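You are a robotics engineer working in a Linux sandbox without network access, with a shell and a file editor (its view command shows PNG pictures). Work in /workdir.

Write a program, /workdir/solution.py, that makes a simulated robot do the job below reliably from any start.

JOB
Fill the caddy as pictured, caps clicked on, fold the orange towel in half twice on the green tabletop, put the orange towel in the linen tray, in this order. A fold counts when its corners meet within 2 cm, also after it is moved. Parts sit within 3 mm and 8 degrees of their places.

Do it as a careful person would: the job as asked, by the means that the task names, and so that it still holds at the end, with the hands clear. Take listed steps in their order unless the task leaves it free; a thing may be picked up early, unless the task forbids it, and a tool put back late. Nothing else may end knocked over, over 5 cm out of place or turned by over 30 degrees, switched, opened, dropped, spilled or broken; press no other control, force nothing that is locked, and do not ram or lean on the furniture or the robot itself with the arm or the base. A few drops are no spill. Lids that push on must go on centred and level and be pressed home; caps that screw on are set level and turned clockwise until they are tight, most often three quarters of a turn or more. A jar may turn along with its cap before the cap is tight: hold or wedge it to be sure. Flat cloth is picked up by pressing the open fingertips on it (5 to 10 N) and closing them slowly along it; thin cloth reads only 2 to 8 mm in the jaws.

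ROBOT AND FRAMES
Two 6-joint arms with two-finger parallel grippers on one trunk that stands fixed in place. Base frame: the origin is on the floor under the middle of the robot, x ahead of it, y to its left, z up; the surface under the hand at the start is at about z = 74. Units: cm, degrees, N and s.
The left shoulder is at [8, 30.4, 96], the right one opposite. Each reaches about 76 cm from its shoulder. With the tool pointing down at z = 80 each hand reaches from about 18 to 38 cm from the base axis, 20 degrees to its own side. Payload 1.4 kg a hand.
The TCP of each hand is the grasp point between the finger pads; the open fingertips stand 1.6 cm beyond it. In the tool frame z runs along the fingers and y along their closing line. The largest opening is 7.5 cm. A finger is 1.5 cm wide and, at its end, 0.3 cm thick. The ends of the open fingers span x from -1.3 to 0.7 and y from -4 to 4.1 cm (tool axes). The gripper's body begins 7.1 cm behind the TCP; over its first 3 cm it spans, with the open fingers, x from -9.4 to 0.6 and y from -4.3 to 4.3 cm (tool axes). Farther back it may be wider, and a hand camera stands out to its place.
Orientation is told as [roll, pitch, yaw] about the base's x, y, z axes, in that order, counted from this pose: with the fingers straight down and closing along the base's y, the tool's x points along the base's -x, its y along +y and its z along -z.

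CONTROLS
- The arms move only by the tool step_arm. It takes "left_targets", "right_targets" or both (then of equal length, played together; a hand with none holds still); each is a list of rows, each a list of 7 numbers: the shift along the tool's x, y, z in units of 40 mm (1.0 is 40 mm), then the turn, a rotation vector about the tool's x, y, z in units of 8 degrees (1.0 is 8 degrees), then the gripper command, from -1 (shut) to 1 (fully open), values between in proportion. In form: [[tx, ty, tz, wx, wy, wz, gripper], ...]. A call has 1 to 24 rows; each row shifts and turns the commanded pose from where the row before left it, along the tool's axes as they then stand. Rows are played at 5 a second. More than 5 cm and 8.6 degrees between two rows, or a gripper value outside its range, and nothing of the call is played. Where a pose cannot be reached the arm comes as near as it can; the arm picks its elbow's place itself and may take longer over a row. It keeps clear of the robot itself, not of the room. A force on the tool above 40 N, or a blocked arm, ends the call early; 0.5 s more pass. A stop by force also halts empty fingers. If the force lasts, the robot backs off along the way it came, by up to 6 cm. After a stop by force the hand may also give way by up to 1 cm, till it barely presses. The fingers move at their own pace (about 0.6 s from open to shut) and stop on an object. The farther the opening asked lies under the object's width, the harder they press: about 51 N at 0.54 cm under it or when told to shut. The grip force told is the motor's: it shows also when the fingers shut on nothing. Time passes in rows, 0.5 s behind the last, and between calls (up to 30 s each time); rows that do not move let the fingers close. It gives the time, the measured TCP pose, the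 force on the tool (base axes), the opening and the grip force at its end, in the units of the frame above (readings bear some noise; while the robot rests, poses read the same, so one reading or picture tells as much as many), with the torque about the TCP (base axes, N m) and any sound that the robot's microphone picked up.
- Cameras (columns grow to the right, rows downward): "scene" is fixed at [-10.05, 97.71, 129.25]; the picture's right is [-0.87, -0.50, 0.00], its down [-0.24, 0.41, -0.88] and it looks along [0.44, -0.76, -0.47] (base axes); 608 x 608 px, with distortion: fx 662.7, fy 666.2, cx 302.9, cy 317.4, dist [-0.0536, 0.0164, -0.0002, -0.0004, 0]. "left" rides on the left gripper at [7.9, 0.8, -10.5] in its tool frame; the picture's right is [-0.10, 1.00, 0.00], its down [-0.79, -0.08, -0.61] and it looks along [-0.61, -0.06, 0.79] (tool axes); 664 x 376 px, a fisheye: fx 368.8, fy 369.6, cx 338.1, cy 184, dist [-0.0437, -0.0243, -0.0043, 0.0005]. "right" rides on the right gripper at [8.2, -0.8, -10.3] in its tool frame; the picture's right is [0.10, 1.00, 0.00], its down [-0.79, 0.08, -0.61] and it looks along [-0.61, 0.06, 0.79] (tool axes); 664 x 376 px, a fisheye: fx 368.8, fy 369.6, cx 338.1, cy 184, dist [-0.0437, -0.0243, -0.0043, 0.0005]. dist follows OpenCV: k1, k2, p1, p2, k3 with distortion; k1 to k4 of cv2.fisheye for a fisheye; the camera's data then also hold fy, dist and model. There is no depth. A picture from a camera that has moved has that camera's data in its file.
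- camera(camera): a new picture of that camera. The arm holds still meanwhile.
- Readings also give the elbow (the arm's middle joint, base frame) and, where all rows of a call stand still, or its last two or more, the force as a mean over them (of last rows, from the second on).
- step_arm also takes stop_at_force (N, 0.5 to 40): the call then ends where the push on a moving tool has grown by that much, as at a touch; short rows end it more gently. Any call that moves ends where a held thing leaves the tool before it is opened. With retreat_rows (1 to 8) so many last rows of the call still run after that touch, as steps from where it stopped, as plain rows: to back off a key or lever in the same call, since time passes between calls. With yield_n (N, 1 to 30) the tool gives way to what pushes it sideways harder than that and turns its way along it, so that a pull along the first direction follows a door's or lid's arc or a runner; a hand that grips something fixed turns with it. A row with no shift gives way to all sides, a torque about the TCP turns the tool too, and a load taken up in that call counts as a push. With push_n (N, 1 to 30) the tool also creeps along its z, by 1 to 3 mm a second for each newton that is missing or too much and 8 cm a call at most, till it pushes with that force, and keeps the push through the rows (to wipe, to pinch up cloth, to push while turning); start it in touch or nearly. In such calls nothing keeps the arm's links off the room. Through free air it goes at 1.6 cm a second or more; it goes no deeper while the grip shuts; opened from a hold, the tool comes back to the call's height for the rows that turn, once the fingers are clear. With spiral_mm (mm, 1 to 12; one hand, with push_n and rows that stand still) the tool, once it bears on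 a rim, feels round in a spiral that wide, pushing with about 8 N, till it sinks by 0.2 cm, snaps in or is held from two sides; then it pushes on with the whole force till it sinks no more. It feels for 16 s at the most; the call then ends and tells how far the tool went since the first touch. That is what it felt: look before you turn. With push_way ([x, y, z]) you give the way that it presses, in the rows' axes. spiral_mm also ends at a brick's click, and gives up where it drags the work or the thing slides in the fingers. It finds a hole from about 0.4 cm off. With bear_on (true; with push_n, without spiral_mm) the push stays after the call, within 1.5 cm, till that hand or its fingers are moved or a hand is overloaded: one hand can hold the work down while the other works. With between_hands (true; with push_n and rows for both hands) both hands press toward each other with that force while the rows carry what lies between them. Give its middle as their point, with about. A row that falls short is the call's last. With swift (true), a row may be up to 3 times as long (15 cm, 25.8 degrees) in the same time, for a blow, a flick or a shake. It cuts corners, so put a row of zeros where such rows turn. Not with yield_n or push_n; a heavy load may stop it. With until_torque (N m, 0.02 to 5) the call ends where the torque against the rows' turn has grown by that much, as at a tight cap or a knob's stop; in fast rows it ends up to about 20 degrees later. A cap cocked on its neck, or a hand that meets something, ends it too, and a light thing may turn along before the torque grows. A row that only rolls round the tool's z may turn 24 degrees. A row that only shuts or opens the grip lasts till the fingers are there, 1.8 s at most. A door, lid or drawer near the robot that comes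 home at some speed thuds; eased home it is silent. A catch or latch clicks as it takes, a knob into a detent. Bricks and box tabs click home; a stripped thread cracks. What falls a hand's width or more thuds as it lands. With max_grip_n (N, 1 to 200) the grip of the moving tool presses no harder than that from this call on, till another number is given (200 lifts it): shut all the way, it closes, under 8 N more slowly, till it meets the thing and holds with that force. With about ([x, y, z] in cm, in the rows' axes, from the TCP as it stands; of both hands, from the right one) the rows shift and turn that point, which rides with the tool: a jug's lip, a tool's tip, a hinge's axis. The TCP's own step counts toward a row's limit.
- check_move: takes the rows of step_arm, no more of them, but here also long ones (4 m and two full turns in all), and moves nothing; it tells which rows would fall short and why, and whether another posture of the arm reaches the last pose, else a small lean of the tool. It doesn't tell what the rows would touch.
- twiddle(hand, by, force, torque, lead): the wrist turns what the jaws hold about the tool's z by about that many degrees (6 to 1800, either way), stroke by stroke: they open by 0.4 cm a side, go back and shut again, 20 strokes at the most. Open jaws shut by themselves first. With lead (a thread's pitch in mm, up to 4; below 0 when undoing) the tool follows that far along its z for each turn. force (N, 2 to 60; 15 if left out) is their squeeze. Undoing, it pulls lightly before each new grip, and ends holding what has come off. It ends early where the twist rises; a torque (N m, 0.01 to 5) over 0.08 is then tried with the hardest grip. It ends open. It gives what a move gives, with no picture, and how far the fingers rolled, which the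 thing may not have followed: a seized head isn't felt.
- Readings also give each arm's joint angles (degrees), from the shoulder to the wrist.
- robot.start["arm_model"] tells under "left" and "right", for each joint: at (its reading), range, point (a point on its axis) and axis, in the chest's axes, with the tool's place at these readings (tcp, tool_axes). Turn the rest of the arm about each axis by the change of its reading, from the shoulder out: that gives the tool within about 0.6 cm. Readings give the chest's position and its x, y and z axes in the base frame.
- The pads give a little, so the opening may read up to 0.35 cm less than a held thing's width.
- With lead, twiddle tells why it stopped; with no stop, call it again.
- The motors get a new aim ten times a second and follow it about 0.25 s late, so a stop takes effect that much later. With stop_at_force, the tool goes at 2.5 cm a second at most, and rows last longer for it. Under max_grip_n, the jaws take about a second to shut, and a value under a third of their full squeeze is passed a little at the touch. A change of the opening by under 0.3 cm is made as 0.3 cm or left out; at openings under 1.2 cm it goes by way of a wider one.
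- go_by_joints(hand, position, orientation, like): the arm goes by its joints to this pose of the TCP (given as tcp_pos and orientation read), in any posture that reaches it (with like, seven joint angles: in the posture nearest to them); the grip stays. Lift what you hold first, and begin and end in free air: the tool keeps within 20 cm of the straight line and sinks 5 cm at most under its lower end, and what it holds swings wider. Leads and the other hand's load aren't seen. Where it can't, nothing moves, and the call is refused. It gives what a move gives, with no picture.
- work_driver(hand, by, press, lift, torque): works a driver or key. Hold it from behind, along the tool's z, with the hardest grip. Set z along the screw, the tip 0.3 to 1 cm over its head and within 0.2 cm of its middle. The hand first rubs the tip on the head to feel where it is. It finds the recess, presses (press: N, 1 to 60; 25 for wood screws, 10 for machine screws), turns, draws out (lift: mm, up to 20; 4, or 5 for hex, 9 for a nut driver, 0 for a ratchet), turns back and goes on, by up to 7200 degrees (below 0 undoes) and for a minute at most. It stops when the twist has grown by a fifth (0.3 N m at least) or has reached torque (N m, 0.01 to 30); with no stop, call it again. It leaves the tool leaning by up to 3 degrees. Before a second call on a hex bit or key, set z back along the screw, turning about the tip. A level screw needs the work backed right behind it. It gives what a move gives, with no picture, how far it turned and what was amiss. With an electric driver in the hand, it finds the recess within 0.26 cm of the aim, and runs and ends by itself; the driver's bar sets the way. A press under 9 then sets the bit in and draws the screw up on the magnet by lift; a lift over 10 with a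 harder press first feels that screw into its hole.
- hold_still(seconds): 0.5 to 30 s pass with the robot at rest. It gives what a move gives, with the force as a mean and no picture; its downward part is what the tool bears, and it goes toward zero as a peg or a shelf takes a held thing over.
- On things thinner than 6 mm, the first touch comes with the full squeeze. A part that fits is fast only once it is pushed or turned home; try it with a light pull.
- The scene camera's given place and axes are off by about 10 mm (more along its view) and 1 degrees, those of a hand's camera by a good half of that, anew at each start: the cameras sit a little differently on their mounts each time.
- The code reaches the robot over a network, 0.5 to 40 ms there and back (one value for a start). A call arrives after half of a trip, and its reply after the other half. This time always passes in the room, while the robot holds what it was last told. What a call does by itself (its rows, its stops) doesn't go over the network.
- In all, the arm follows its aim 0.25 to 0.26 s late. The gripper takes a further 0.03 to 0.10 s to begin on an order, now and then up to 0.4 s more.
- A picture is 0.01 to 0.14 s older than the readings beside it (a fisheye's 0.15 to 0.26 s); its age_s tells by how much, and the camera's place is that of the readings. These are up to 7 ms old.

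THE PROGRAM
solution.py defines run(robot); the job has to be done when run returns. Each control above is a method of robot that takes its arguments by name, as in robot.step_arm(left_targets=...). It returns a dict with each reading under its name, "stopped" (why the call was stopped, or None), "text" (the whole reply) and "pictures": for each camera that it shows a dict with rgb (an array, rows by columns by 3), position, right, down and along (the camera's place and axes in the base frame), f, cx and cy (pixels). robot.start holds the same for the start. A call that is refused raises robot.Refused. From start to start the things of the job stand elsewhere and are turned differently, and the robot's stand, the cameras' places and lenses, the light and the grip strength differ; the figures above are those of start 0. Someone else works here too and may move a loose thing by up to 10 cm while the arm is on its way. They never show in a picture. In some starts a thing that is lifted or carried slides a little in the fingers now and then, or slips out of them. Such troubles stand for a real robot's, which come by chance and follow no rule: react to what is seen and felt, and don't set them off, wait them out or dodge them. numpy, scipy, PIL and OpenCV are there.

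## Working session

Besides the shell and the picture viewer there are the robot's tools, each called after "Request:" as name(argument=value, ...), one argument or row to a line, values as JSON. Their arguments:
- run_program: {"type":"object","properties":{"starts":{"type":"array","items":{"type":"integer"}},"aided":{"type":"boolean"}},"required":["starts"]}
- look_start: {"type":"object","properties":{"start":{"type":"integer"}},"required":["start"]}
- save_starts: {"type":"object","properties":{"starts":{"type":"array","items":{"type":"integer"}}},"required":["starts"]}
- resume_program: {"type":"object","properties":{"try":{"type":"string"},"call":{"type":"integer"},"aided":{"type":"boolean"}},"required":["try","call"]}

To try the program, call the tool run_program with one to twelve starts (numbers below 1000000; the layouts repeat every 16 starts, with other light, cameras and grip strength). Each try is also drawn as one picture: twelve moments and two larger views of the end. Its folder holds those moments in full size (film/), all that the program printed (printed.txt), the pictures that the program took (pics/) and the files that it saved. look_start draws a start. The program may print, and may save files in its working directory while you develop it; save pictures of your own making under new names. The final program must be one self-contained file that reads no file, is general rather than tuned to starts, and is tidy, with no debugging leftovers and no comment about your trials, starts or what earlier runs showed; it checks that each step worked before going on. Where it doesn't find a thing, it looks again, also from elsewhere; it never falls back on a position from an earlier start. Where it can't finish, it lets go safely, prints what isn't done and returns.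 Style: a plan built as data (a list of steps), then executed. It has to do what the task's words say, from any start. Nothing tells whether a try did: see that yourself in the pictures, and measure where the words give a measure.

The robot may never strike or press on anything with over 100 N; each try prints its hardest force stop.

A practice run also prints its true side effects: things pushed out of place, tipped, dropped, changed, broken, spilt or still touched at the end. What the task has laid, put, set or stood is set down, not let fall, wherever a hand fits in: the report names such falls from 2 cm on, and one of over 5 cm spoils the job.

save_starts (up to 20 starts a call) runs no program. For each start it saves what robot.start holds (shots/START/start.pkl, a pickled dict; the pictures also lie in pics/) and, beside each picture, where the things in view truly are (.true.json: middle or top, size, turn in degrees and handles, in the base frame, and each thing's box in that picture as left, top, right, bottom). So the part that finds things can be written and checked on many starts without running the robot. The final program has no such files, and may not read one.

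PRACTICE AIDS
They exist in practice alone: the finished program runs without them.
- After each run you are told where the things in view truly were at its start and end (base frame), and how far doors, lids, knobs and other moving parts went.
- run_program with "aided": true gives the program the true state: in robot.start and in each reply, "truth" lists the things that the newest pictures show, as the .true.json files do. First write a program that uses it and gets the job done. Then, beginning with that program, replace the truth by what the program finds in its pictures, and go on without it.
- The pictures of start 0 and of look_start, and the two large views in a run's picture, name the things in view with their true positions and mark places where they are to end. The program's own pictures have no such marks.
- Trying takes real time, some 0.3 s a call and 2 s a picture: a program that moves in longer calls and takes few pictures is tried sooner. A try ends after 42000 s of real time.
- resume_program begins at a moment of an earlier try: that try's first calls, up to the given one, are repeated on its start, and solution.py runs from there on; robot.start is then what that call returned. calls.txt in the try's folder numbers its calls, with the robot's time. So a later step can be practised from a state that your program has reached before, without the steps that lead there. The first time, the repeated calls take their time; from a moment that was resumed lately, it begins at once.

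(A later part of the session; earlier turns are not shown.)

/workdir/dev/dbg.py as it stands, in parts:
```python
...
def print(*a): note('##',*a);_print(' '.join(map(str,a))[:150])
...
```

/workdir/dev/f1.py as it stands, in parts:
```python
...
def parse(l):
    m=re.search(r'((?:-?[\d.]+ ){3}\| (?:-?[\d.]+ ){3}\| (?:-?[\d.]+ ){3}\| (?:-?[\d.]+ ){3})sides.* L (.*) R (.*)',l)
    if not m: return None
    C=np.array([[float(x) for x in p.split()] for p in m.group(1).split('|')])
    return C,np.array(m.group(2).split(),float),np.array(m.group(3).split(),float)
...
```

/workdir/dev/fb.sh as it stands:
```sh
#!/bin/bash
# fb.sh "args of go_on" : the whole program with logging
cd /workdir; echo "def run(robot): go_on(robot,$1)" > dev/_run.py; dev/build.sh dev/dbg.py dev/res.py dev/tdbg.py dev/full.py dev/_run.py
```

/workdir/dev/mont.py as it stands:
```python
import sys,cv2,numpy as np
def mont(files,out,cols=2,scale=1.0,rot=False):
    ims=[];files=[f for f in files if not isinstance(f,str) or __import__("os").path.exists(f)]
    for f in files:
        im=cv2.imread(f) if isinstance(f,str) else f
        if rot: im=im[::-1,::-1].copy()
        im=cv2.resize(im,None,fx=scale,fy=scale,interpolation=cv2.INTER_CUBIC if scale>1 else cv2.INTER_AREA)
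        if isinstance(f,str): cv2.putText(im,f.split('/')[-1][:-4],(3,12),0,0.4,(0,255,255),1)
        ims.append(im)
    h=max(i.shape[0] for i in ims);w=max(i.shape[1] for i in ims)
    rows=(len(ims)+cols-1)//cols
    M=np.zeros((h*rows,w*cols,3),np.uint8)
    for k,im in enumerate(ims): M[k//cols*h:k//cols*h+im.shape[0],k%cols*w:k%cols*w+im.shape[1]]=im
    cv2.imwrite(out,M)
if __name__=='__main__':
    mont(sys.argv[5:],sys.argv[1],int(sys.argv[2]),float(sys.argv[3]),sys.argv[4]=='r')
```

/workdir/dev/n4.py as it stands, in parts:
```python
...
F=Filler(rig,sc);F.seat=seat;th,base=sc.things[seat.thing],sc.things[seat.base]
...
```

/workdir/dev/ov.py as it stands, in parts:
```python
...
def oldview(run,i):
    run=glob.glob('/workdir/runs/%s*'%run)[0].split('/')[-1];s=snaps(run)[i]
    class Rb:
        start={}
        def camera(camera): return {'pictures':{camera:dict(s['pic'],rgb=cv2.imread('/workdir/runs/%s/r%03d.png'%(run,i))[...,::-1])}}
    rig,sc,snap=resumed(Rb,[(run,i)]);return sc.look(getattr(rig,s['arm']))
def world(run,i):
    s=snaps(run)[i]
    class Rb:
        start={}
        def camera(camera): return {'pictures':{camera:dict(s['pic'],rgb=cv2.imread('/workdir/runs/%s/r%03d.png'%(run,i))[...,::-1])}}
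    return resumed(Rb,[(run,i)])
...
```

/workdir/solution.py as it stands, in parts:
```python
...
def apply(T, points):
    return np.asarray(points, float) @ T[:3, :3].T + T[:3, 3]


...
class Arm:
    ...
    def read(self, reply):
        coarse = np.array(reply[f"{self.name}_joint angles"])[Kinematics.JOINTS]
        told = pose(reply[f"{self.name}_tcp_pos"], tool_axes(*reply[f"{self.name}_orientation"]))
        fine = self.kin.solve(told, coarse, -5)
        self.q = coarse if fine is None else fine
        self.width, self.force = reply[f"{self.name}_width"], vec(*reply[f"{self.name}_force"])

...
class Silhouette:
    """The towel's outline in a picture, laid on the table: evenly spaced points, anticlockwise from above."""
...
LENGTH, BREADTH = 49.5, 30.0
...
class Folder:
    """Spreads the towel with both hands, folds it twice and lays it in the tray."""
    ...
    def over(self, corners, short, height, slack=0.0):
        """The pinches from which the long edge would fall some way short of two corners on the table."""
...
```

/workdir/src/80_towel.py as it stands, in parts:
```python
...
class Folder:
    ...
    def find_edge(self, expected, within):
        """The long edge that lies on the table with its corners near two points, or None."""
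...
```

View /workdir/v/m.png

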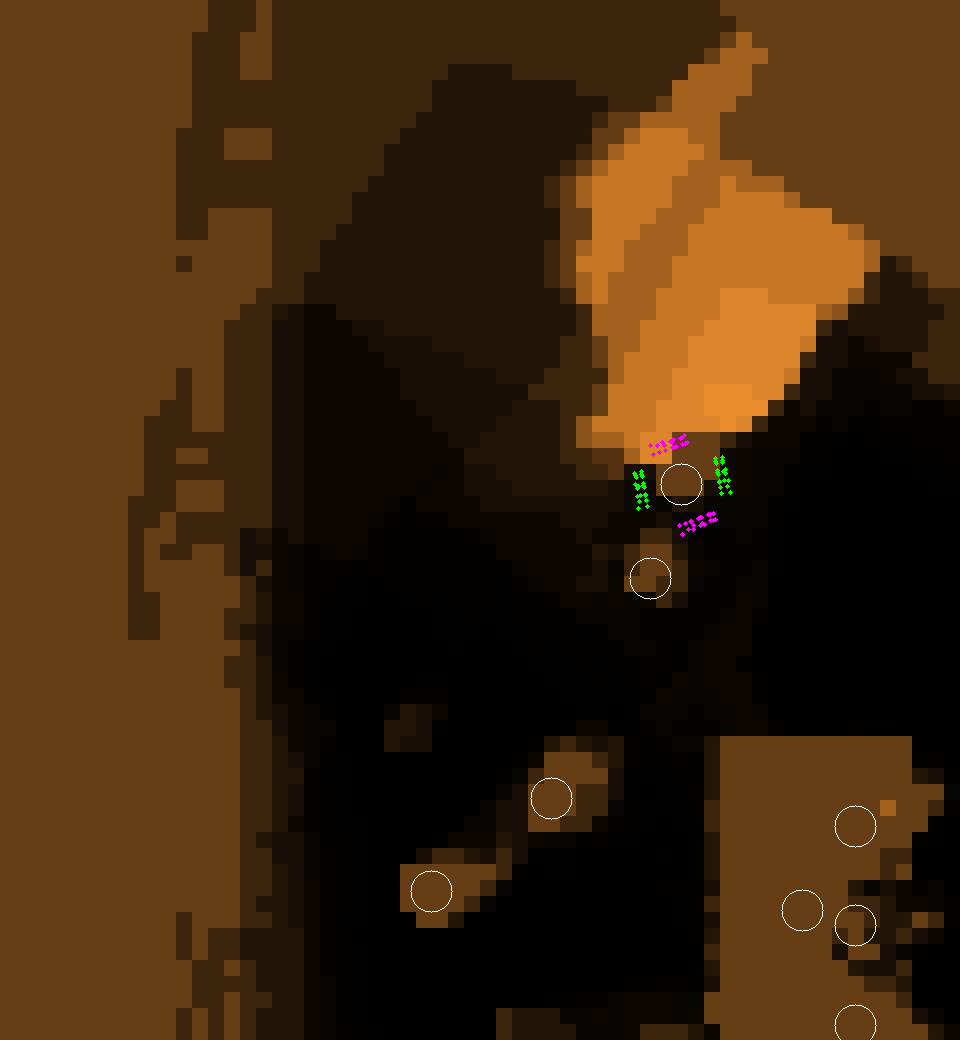

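```bash
cd /workdir && dev/fb.sh "tries=None" && python3 -c "
import ast;ast.parse(open('solution.py').read())" && python3 -m pyflakes solution.py 2>&1 | head; cat dev/clean.sh; cat > /tmp/t.py <<'EOF'
exec(open('/workdir/dev/ov.py').read())
def note(*a): print(*a)
for run,n in (('089_start73',164),('088_start72',127),('089_start79',141)):
  for d in (3,1):
    rig,sc,snap=world(run,n-d);F=Folder(rig,sc)
    V={a:oldview(run,n-d+k) for k,a in enumerate(rig.arms)};F.look=lambda a:Silhouette(V[a])
    b=snap['state']['folding']
    e=F.find_edge({arm: apply(b, (BREADTH / 2, arm.side * LENGTH / 2, 0)) for arm in rig.arms}, 6.0);print(list(e.bulges.values()));F.span=47
    print(list(F.over(e,0.0,1.9).values()))
EOF
python3 /tmp/t.py | cut -c1-220
```

```text
python3.13: No module named pyflakes
#!/bin/bash
# the final program: src without the logging
cd /workdir
python3 - <<'P'
import glob,re,ast
s='\n\n\n'.join(open(f).read().strip('\n') for f in sorted(glob.glob('src/*.py')))+'\n'
s=''.join(l for l in s.splitlines(True) if not re.match(r'\s*(note|shot|tell)\(',l) and not l.rstrip().endswith('#D'))
t=ast.parse(s);open('solution.py','w').write(s);open('dev/clean.py','w').write(s)
assert not re.search(r'\b(note|shot|tell)\(|TRUTH|__import__',s)
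defs=[n.name for n in ast.walk(t) if isinstance(n,(ast.FunctionDef,ast.ClassDef))]+[x.id for n in t.body if isinstance(n,ast.Assign) for g in n.targets for x in ast.walk(g) if isinstance(x,ast.Name)]
print(len(s.splitlines()),'lines; unused:',[d for d in defs if len(re.findall(r'\b'+d+r'\b',s))<2],'long:',[i+1 for i,l in enumerate(s.splitlines()) if len(l)>140])
P
resumed 089_start73 161 103.2273442456019
resumed 089_start73 161 103.2273442456019
resumed 089_start73 162 107.47724456832711
corners left [45.   16.75] [([45.8, 17.1], 0.3, -132, 9)]
corners right [ 45.   -32.75] [([45.8, -32.3], 0.11, 136, 99)]
overhangs left [(16, -0.23), (17, 0.07)]
overhangs right [(16, 0.02), (16, -0.03)]
[np.float64(-0.23133553277454588), np.float64(0.017577474058543707)]
[Pinch(point=array([42.02, 17.42, 75.9 ]), out=array([ 1., -0.,  0.]), opening=6.0, yaw=-90.00672560104286, pitch=0, layers=0), Pinch(point=array([ 42.02, -29.58,  75.9 ]), out=array([ 1., -0.,  0.]), opening=6.0, yaw=89
resumed 089_start73 163 101.67868508197773
resumed 089_start73 163 101.67868508197773
resumed 089_start73 164 105.19551178638756
corners left [45.   16.75] [([45.8, 17.1], 0.34, -132, 99)]
corners right [ 45.   -32.75] [([45.7, -32.2], 0.17, 136, 5)]
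overhangs left [(16, -0.13), (16, 0.06)]
overhangs right [(16, 0.05), (17, -0.08)]
[np.float64(-0.13259879642290162), np.float64(0.04706081850446253)]
[Pinch(point=array([42.05, 17.54, 75.9 ]), out=array([ 1., -0.,  0.]), opening=6.0, yaw=-90.209347396477, pitch=0, layers=0), Pinch(point=array([ 41.88, -29.46,  75.9 ]), out=array([ 1., -0.,  0.]), opening=6.0, yaw=89.7
resumed 088_start72 124 101.39477304082297
resumed 088_start72 124 101.39477304082297
resumed 088_start72 125 106.19994067794954
corners left [40.79 19.96] [([40.9, 19.6], 0.27, -128, 10)]
corners right [ 45.1  -29.35] [([46.6, -28.7], 0.38, 142, 99)]
overhangs left [(16, 1.4), (16, 0.13)]
overhangs right [(17, 1.78), (16, 0.25)]
[np.float64(1.3960002345820897), np.float64(1.7763584317139234)]
[Pinch(point=array([38.04, 19.99, 75.9 ]), out=array([ 0.99,  0.12, -0.  ]), opening=6.0, yaw=-83.29255659595995, pitch=0, layers=0), Pinch(point=array([ 43.53, -26.69,  75.9 ]), out=array([ 0.99,  0.12, -0.  ]), opening
resumed 088_start72 126 99.61157613450357
resumed 088_start72 126 99.61157613450357
resumed 088_start72 127 104.49103597916906
corners left [40.79 19.96] [([40.9, 19.8], 0.29, -128, 99)]
corners right [ 45.1  -29.35] [([46.6, -28.7], 0.41, 143, 5)]
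overhangs left [(16, -0.04), (17, 0.12)]
overhangs right [(16, -0.14), (16, 0.15)]
[np.float64(-0.03758034710831559), np.float64(-0.13704578879695362)]
[Pinch(point=array([37.02, 19.95, 75.9 ]), out=array([ 0.99,  0.12, -0.  ]), opening=6.0, yaw=-83.30196835501678, pitch=0, layers=0), Pinch(point=array([ 42.5 , -26.73,  75.9 ]), out=array([ 0.99,  0.12, -0.  ]), opening
resumed 089_start79 138 100.71639141669047
resumed 089_start79 138 100.71639141669047
resumed 089_start79 139 106.87200241410282
corners left [42.   13.75] [([42.4, 14.4], 0.31, -131, 9)]
corners right [ 42.   -35.75] [([45.8, -34.9], 0.42, 144, 12)]
overhangs left [(16, 1.44), (16, 0.08)]
overhangs right [(17, 2.19), (16, -0.02)]
[np.float64(1.4447069167035522), np.float64(2.194557640558223)]
[Pinch(point=array([39.6 , 14.59, 75.9 ]), out=array([ 1.  ,  0.07, -0.  ]), opening=6.0, yaw=-86.10315351182507, pitch=0, layers=0), Pinch(point=array([ 42.79, -32.3 ,  75.9 ]), out=array([ 1.  ,  0.07, -0.  ]), opening
resumed 089_start79 140 99.73603611533797
resumed 089_start79 140 99.73603611533797
resumed 089_start79 141 106.21051454540648
corners left [42.   13.75] [([42.6, 14.6], 0.37, -133, 99)]
corners right [ 42.   -35.75] [([45.3, -34.9], 0.46, 138, 5)]
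overhangs left [(16, -0.12), (16, 0.05)]
overhangs right [(16, 0.16), (17, 0.29)]
[np.float64(-0.12442747635735252), np.float64(0.15554504168038807)]
[Pinch(point=array([39.75, 14.7 , 75.9 ]), out=array([ 1.  ,  0.06, -0.  ]), opening=6.0, yaw=-86.84355858462476, pitch=0, layers=0), Pinch(point=array([ 42.34, -32.23,  75.9 ]), out=array([ 1.  ,  0.06, -0.  ]), opening
```

Request:
run_program(
  starts=[87,88,85,108],
  aided=true,
)

```text
start 87: the program ran to its end; ended at 1163 s after 688 calls; force stops 0; side effects: none; picture: runs/091_start87/film.png
truly, at the start (base frame, cm): shampoo bottle middle [31.9, 37.2, 79.1], turned 161.0 degrees; shower gel bottle middle [33.5, 44.5, 79.1], turned -62.0 degrees; conditioner bottle middle [42.3, 34.4, 79.1], turned -65.0 degrees; tooth mug middle [36.8, 25.3, 77.5], turned 148.0 degrees; guest soap middle [44.3, 19.5, 75.1], turned 107.0 degrees; small nail brush middle [47.6, 43.2, 75.2], turned -40.0 degrees; shower coin middle [50.4, 5.8, 75.8], turned -66.0 degrees; blue bottle cap middle [35.0, 15.4, 75.0], turned -60.0 degrees; green bottle cap middle [50.1, 35.2, 75.0], turned 43.0 degrees; pink bottle cap middle [52.5, -0.1, 75.0], turned -100.0 degrees; orange towel middle [54.8, -13.9, 76.1], its own corners [[54.0, -8.1, 74.2], [63.0, -21.8, 74.3], [55.5, -26.9, 75.0], [47.4, -3.0, 74.3]], 25% lying open; kit basket top [47.6, -45.5, 74.4], turned -89.0 degrees; token holder middle [50.6, 5.9, 74.7], turned -66.0 degrees; shower caddy middle [60.0, 26.5, 75.7], turned -90.0 degrees
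truly, at the end (base frame, cm): shampoo bottle middle [63.1, 33.7, 79.9], turned 149.0 degrees; shower gel bottle middle [63.1, 27.6, 79.9], turned -81.0 degrees; conditioner bottle middle [63.1, 21.4, 79.9], turned -61.0 degrees; tooth mug middle [56.8, 34.3, 78.3], turned 156.0 degrees; guest soap middle [56.7, 28.2, 75.9], turned 91.0 degrees; small nail brush middle [56.8, 21.5, 76.1], turned -90.0 degrees; shower coin middle [63.2, 16.8, 76.1], turned -89.0 degrees; blue bottle cap middle [63.1, 33.7, 84.9], turned -27.0 degrees; green bottle cap middle [63.1, 27.6, 84.9], turned 45.0 degrees; pink bottle cap middle [63.1, 21.4, 84.9], turned -12.0 degrees; orange towel middle [46.4, -45.7, 75.6], its own corners [[35.1, -38.0, 74.7], [35.3, -39.3, 77.4], [34.0, -39.4, 76.0], [34.1, -38.6, 75.6]], 27% lying open; green tabletop top [62.0, -11.0, 74.0], turned 90.0 degrees; kit basket top [47.1, -45.7, 74.4], turned -90.0 degrees; linen tray middle [47.1, -45.7, 76.2], turned -90.0 degrees; shower caddy middle [59.8, 26.5, 75.7], turned -90.0 degrees
blue bottle: it has been moved
blue cap: it has been moved
brush: the left hand cannot reach [56.4 20.7 81.3]
coin: the fingers missed it
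left: []

start 88: the program ran to its end; ended at 1189 s after 711 calls; force stops 0; side effects: none; picture: runs/091_start88/film.png
truly, at the start (base frame, cm): shampoo bottle middle [34.7, 7.1, 79.1], turned 124.0 degrees; shower gel bottle middle [23.1, 17.8, 79.1], turned 126.0 degrees; conditioner bottle middle [34.0, 28.6, 79.1], turned 167.0 degrees; tooth mug middle [28.6, 46.9, 77.5], turned 149.0 degrees; guest soap middle [29.9, 36.2, 75.1], turned -139.0 degrees; small nail brush middle [41.4, 33.9, 75.2], turned 108.0 degrees; shower coin middle [43.0, 13.2, 75.8], turned -114.0 degrees; blue bottle cap middle [43.4, 49.7, 75.0], turned 146.0 degrees; green bottle cap middle [37.1, 50.9, 75.0], turned -157.0 degrees; pink bottle cap middle [32.0, 15.8, 75.0], turned 144.0 degrees; orange towel middle [51.4, -10.7, 76.1], its own corners [[47.9, -6.0, 74.2], [62.2, -13.9, 74.3], [58.1, -21.9, 75.0], [38.0, -2.1, 74.3]], 25% lying open; green tabletop top [57.0, -6.0, 74.0], turned 90.0 degrees; kit basket top [49.3, -39.5, 74.4], turned -96.0 degrees; token holder middle [43.2, 13.1, 74.7], turned -114.0 degrees; shower caddy middle [55.0, 31.5, 75.7], turned -90.0 degrees
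truly, at the end (base frame, cm): shampoo bottle middle [58.3, 38.7, 79.9], turned 155.0 degrees; shower gel bottle middle [58.3, 32.5, 79.9], turned 131.0 degrees; conditioner bottle middle [58.2, 26.3, 79.9], turned 160.0 degrees; tooth mug middle [51.9, 39.3, 78.3], turned 129.0 degrees; guest soap middle [51.8, 33.3, 75.9], turned -90.0 degrees; small nail brush middle [51.8, 26.5, 76.1], turned 90.0 degrees; shower coin middle [58.2, 21.9, 76.1], turned -90.0 degrees; blue bottle cap middle [58.3, 38.7, 84.9], turned 115.0 degrees; green bottle cap middle [58.3, 32.5, 84.9], turned -178.0 degrees; pink bottle cap middle [58.2, 26.3, 84.9], turned 171.0 degrees; orange towel middle [47.1, -39.5, 75.6], its own corners [[36.0, -31.3, 74.7], [36.3, -32.4, 77.0], [35.0, -32.3, 76.0], [35.7, -31.6, 75.7]], 26% lying open; green tabletop top [57.0, -6.0, 74.0], turned 90.0 degrees; kit basket top [48.1, -39.4, 74.4], turned -98.0 degrees; linen tray middle [48.1, -39.4, 76.2], turned -98.0 degrees; shower caddy middle [54.9, 31.5, 75.7], turned -90.0 degrees; token holder middle [42.8, 13.4, 74.7], turned -114.0 degrees
green bottle: it does not show where it was
coin holder: stopped in row 15 (left hand): the held thing left the tool; the commanded pose is now the measured one
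left: []

start 85: the program ran to its end; ended at 1039 s after 624 calls; force stops 0; side effects: none; picture: runs/091_start85/film.png
truly, at the start (base frame, cm): shampoo bottle middle [40.8, 48.7, 79.1], turned -102.0 degrees; shower gel bottle middle [39.7, 38.6, 79.1], turned -61.0 degrees; conditioner bottle middle [42.8, 18.5, 79.1], turned 176.0 degrees; tooth mug middle [32.6, 51.9, 77.5], turned 15.0 degrees; guest soap middle [33.6, 62.7, 75.1], turned -150.0 degrees; small nail brush middle [26.9, 22.4, 75.2], turned -50.0 degrees; shower coin middle [42.4, 28.9, 75.8], turned -113.0 degrees; blue bottle cap middle [49.3, 56.6, 75.0], turned 50.0 degrees; green bottle cap middle [35.4, 31.1, 75.0], turned 165.0 degrees; pink bottle cap middle [29.6, 39.9, 75.0], turned 172.0 degrees; orange towel middle [50.1, -6.4, 76.1], its own corners [[49.3, -0.8, 74.2], [58.5, -14.3, 74.3], [51.1, -19.2, 75.3], [43.6, 4.9, 74.3]], 26% lying open; green tabletop top [57.0, 4.0, 74.0], turned 90.0 degrees; kit basket top [39.9, -37.8, 74.4], turned -92.0 degrees; token holder middle [42.6, 28.8, 74.7], turned -113.0 degrees; shower caddy middle [55.0, 41.5, 75.7], turned -90.0 degrees; leaflet middle [74.1, 44.9, 87.3], turned -94.0 degrees
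truly, at the end (base frame, cm): shampoo bottle middle [58.0, 48.7, 79.9], turned -106.0 degrees; shower gel bottle middle [58.1, 42.5, 79.9], turned -60.0 degrees; conditioner bottle middle [58.2, 36.3, 79.9], turned -166.0 degrees; tooth mug middle [51.8, 49.3, 78.3], turned 6.0 degrees; guest soap middle [51.7, 43.1, 75.9], turned -88.0 degrees; small nail brush middle [51.8, 36.3, 76.1], turned 90.0 degrees; shower coin middle [58.2, 31.8, 76.1], turned -89.0 degrees; blue bottle cap middle [58.0, 48.7, 84.9], turned 70.0 degrees; green bottle cap middle [58.1, 42.5, 84.9], turned 174.0 degrees; pink bottle cap middle [58.2, 36.3, 84.9], turned 132.0 degrees; orange towel middle [39.8, -37.5, 75.6], its own corners [[28.4, -29.9, 75.4], [28.1, -29.7, 75.9], [28.9, -29.7, 76.8], [29.0, -29.8, 74.8]], 26% lying open; green tabletop top [57.0, 4.0, 74.0], turned 90.0 degrees; kit basket top [40.2, -37.8, 74.4], turned -92.0 degrees; linen tray middle [40.2, -37.8, 76.2], turned -92.0 degrees; token holder middle [42.3, 29.5, 74.7], turned -112.0 degrees; shower caddy middle [54.9, 41.5, 75.7], turned -89.0 degrees
soap: it does not show where it was
left: []

start 108: the program ran to its end; ended at 1208 s after 715 calls; force stops 0; side effects: none; picture: runs/091_start108/film.png
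truly, at the start (base frame, cm): shampoo bottle middle [28.2, -6.1, 79.1], turned 131.0 degrees; shower gel bottle middle [21.8, 31.4, 79.1], turned -20.0 degrees; conditioner bottle middle [22.7, 44.1, 79.1], turned -147.0 degrees; tooth mug middle [35.7, 23.8, 77.5], turned 44.0 degrees; guest soap middle [30.1, 35.9, 75.1], turned -178.0 degrees; small nail brush middle [37.3, -1.3, 75.2], turned 174.0 degrees; shower coin middle [46.7, 1.6, 75.8], turned -109.0 degrees; blue bottle cap middle [22.4, 23.8, 75.0], turned -30.0 degrees; green bottle cap middle [24.7, 17.0, 75.0], turned -99.0 degrees; pink bottle cap middle [53.0, 41.3, 75.0], turned 118.0 degrees; orange towel middle [40.5, -23.9, 76.1], its own corners [[37.6, -18.9, 74.2], [50.9, -28.2, 74.3], [46.0, -35.7, 75.1], [27.9, -13.4, 74.3]], 26% lying open; green tabletop top [52.0, -16.0, 74.0], turned 90.0 degrees; kit basket top [46.3, -58.1, 74.4], turned -71.0 degrees; token holder middle [46.9, 1.5, 74.7], turned -109.0 degrees; shower caddy middle [50.0, 21.5, 75.7], turned -90.0 degrees
truly, at the end (base frame, cm): shampoo bottle middle [53.2, 28.7, 79.9], turned 159.0 degrees; shower gel bottle middle [53.2, 22.5, 79.9], turned -58.0 degrees; conditioner bottle middle [53.3, 16.3, 79.9], turned -167.0 degrees; tooth mug middle [46.9, 29.3, 78.3], turned 55.0 degrees; guest soap middle [46.8, 23.3, 75.9], turned 90.0 degrees; small nail brush middle [46.8, 16.4, 76.1], turned -90.0 degrees; shower coin middle [53.2, 11.8, 76.1], turned -90.0 degrees; blue bottle cap middle [53.2, 28.7, 84.9], turned 60.0 degrees; green bottle cap middle [53.2, 22.5, 84.9], turned -47.0 degrees; pink bottle cap middle [53.3, 16.3, 84.9], turned 98.0 degrees; orange towel middle [45.1, -57.4, 75.7], its own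 corners [[32.3, -53.8, 75.4], [31.8, -54.1, 76.6], [33.2, -53.5, 76.6], [31.0, -54.8, 75.1]], 26% lying open; green tabletop top [52.0, -16.0, 74.0], turned 90.0 degrees; kit basket top [45.5, -58.5, 74.4], turned -72.0 degrees; linen tray middle [45.5, -58.5, 76.2], turned -72.0 degrees; shower caddy middle [50.0, 21.5, 75.7], turned -90.0 degrees
fold the towel again: the towel's edges do not meet
left: []
```

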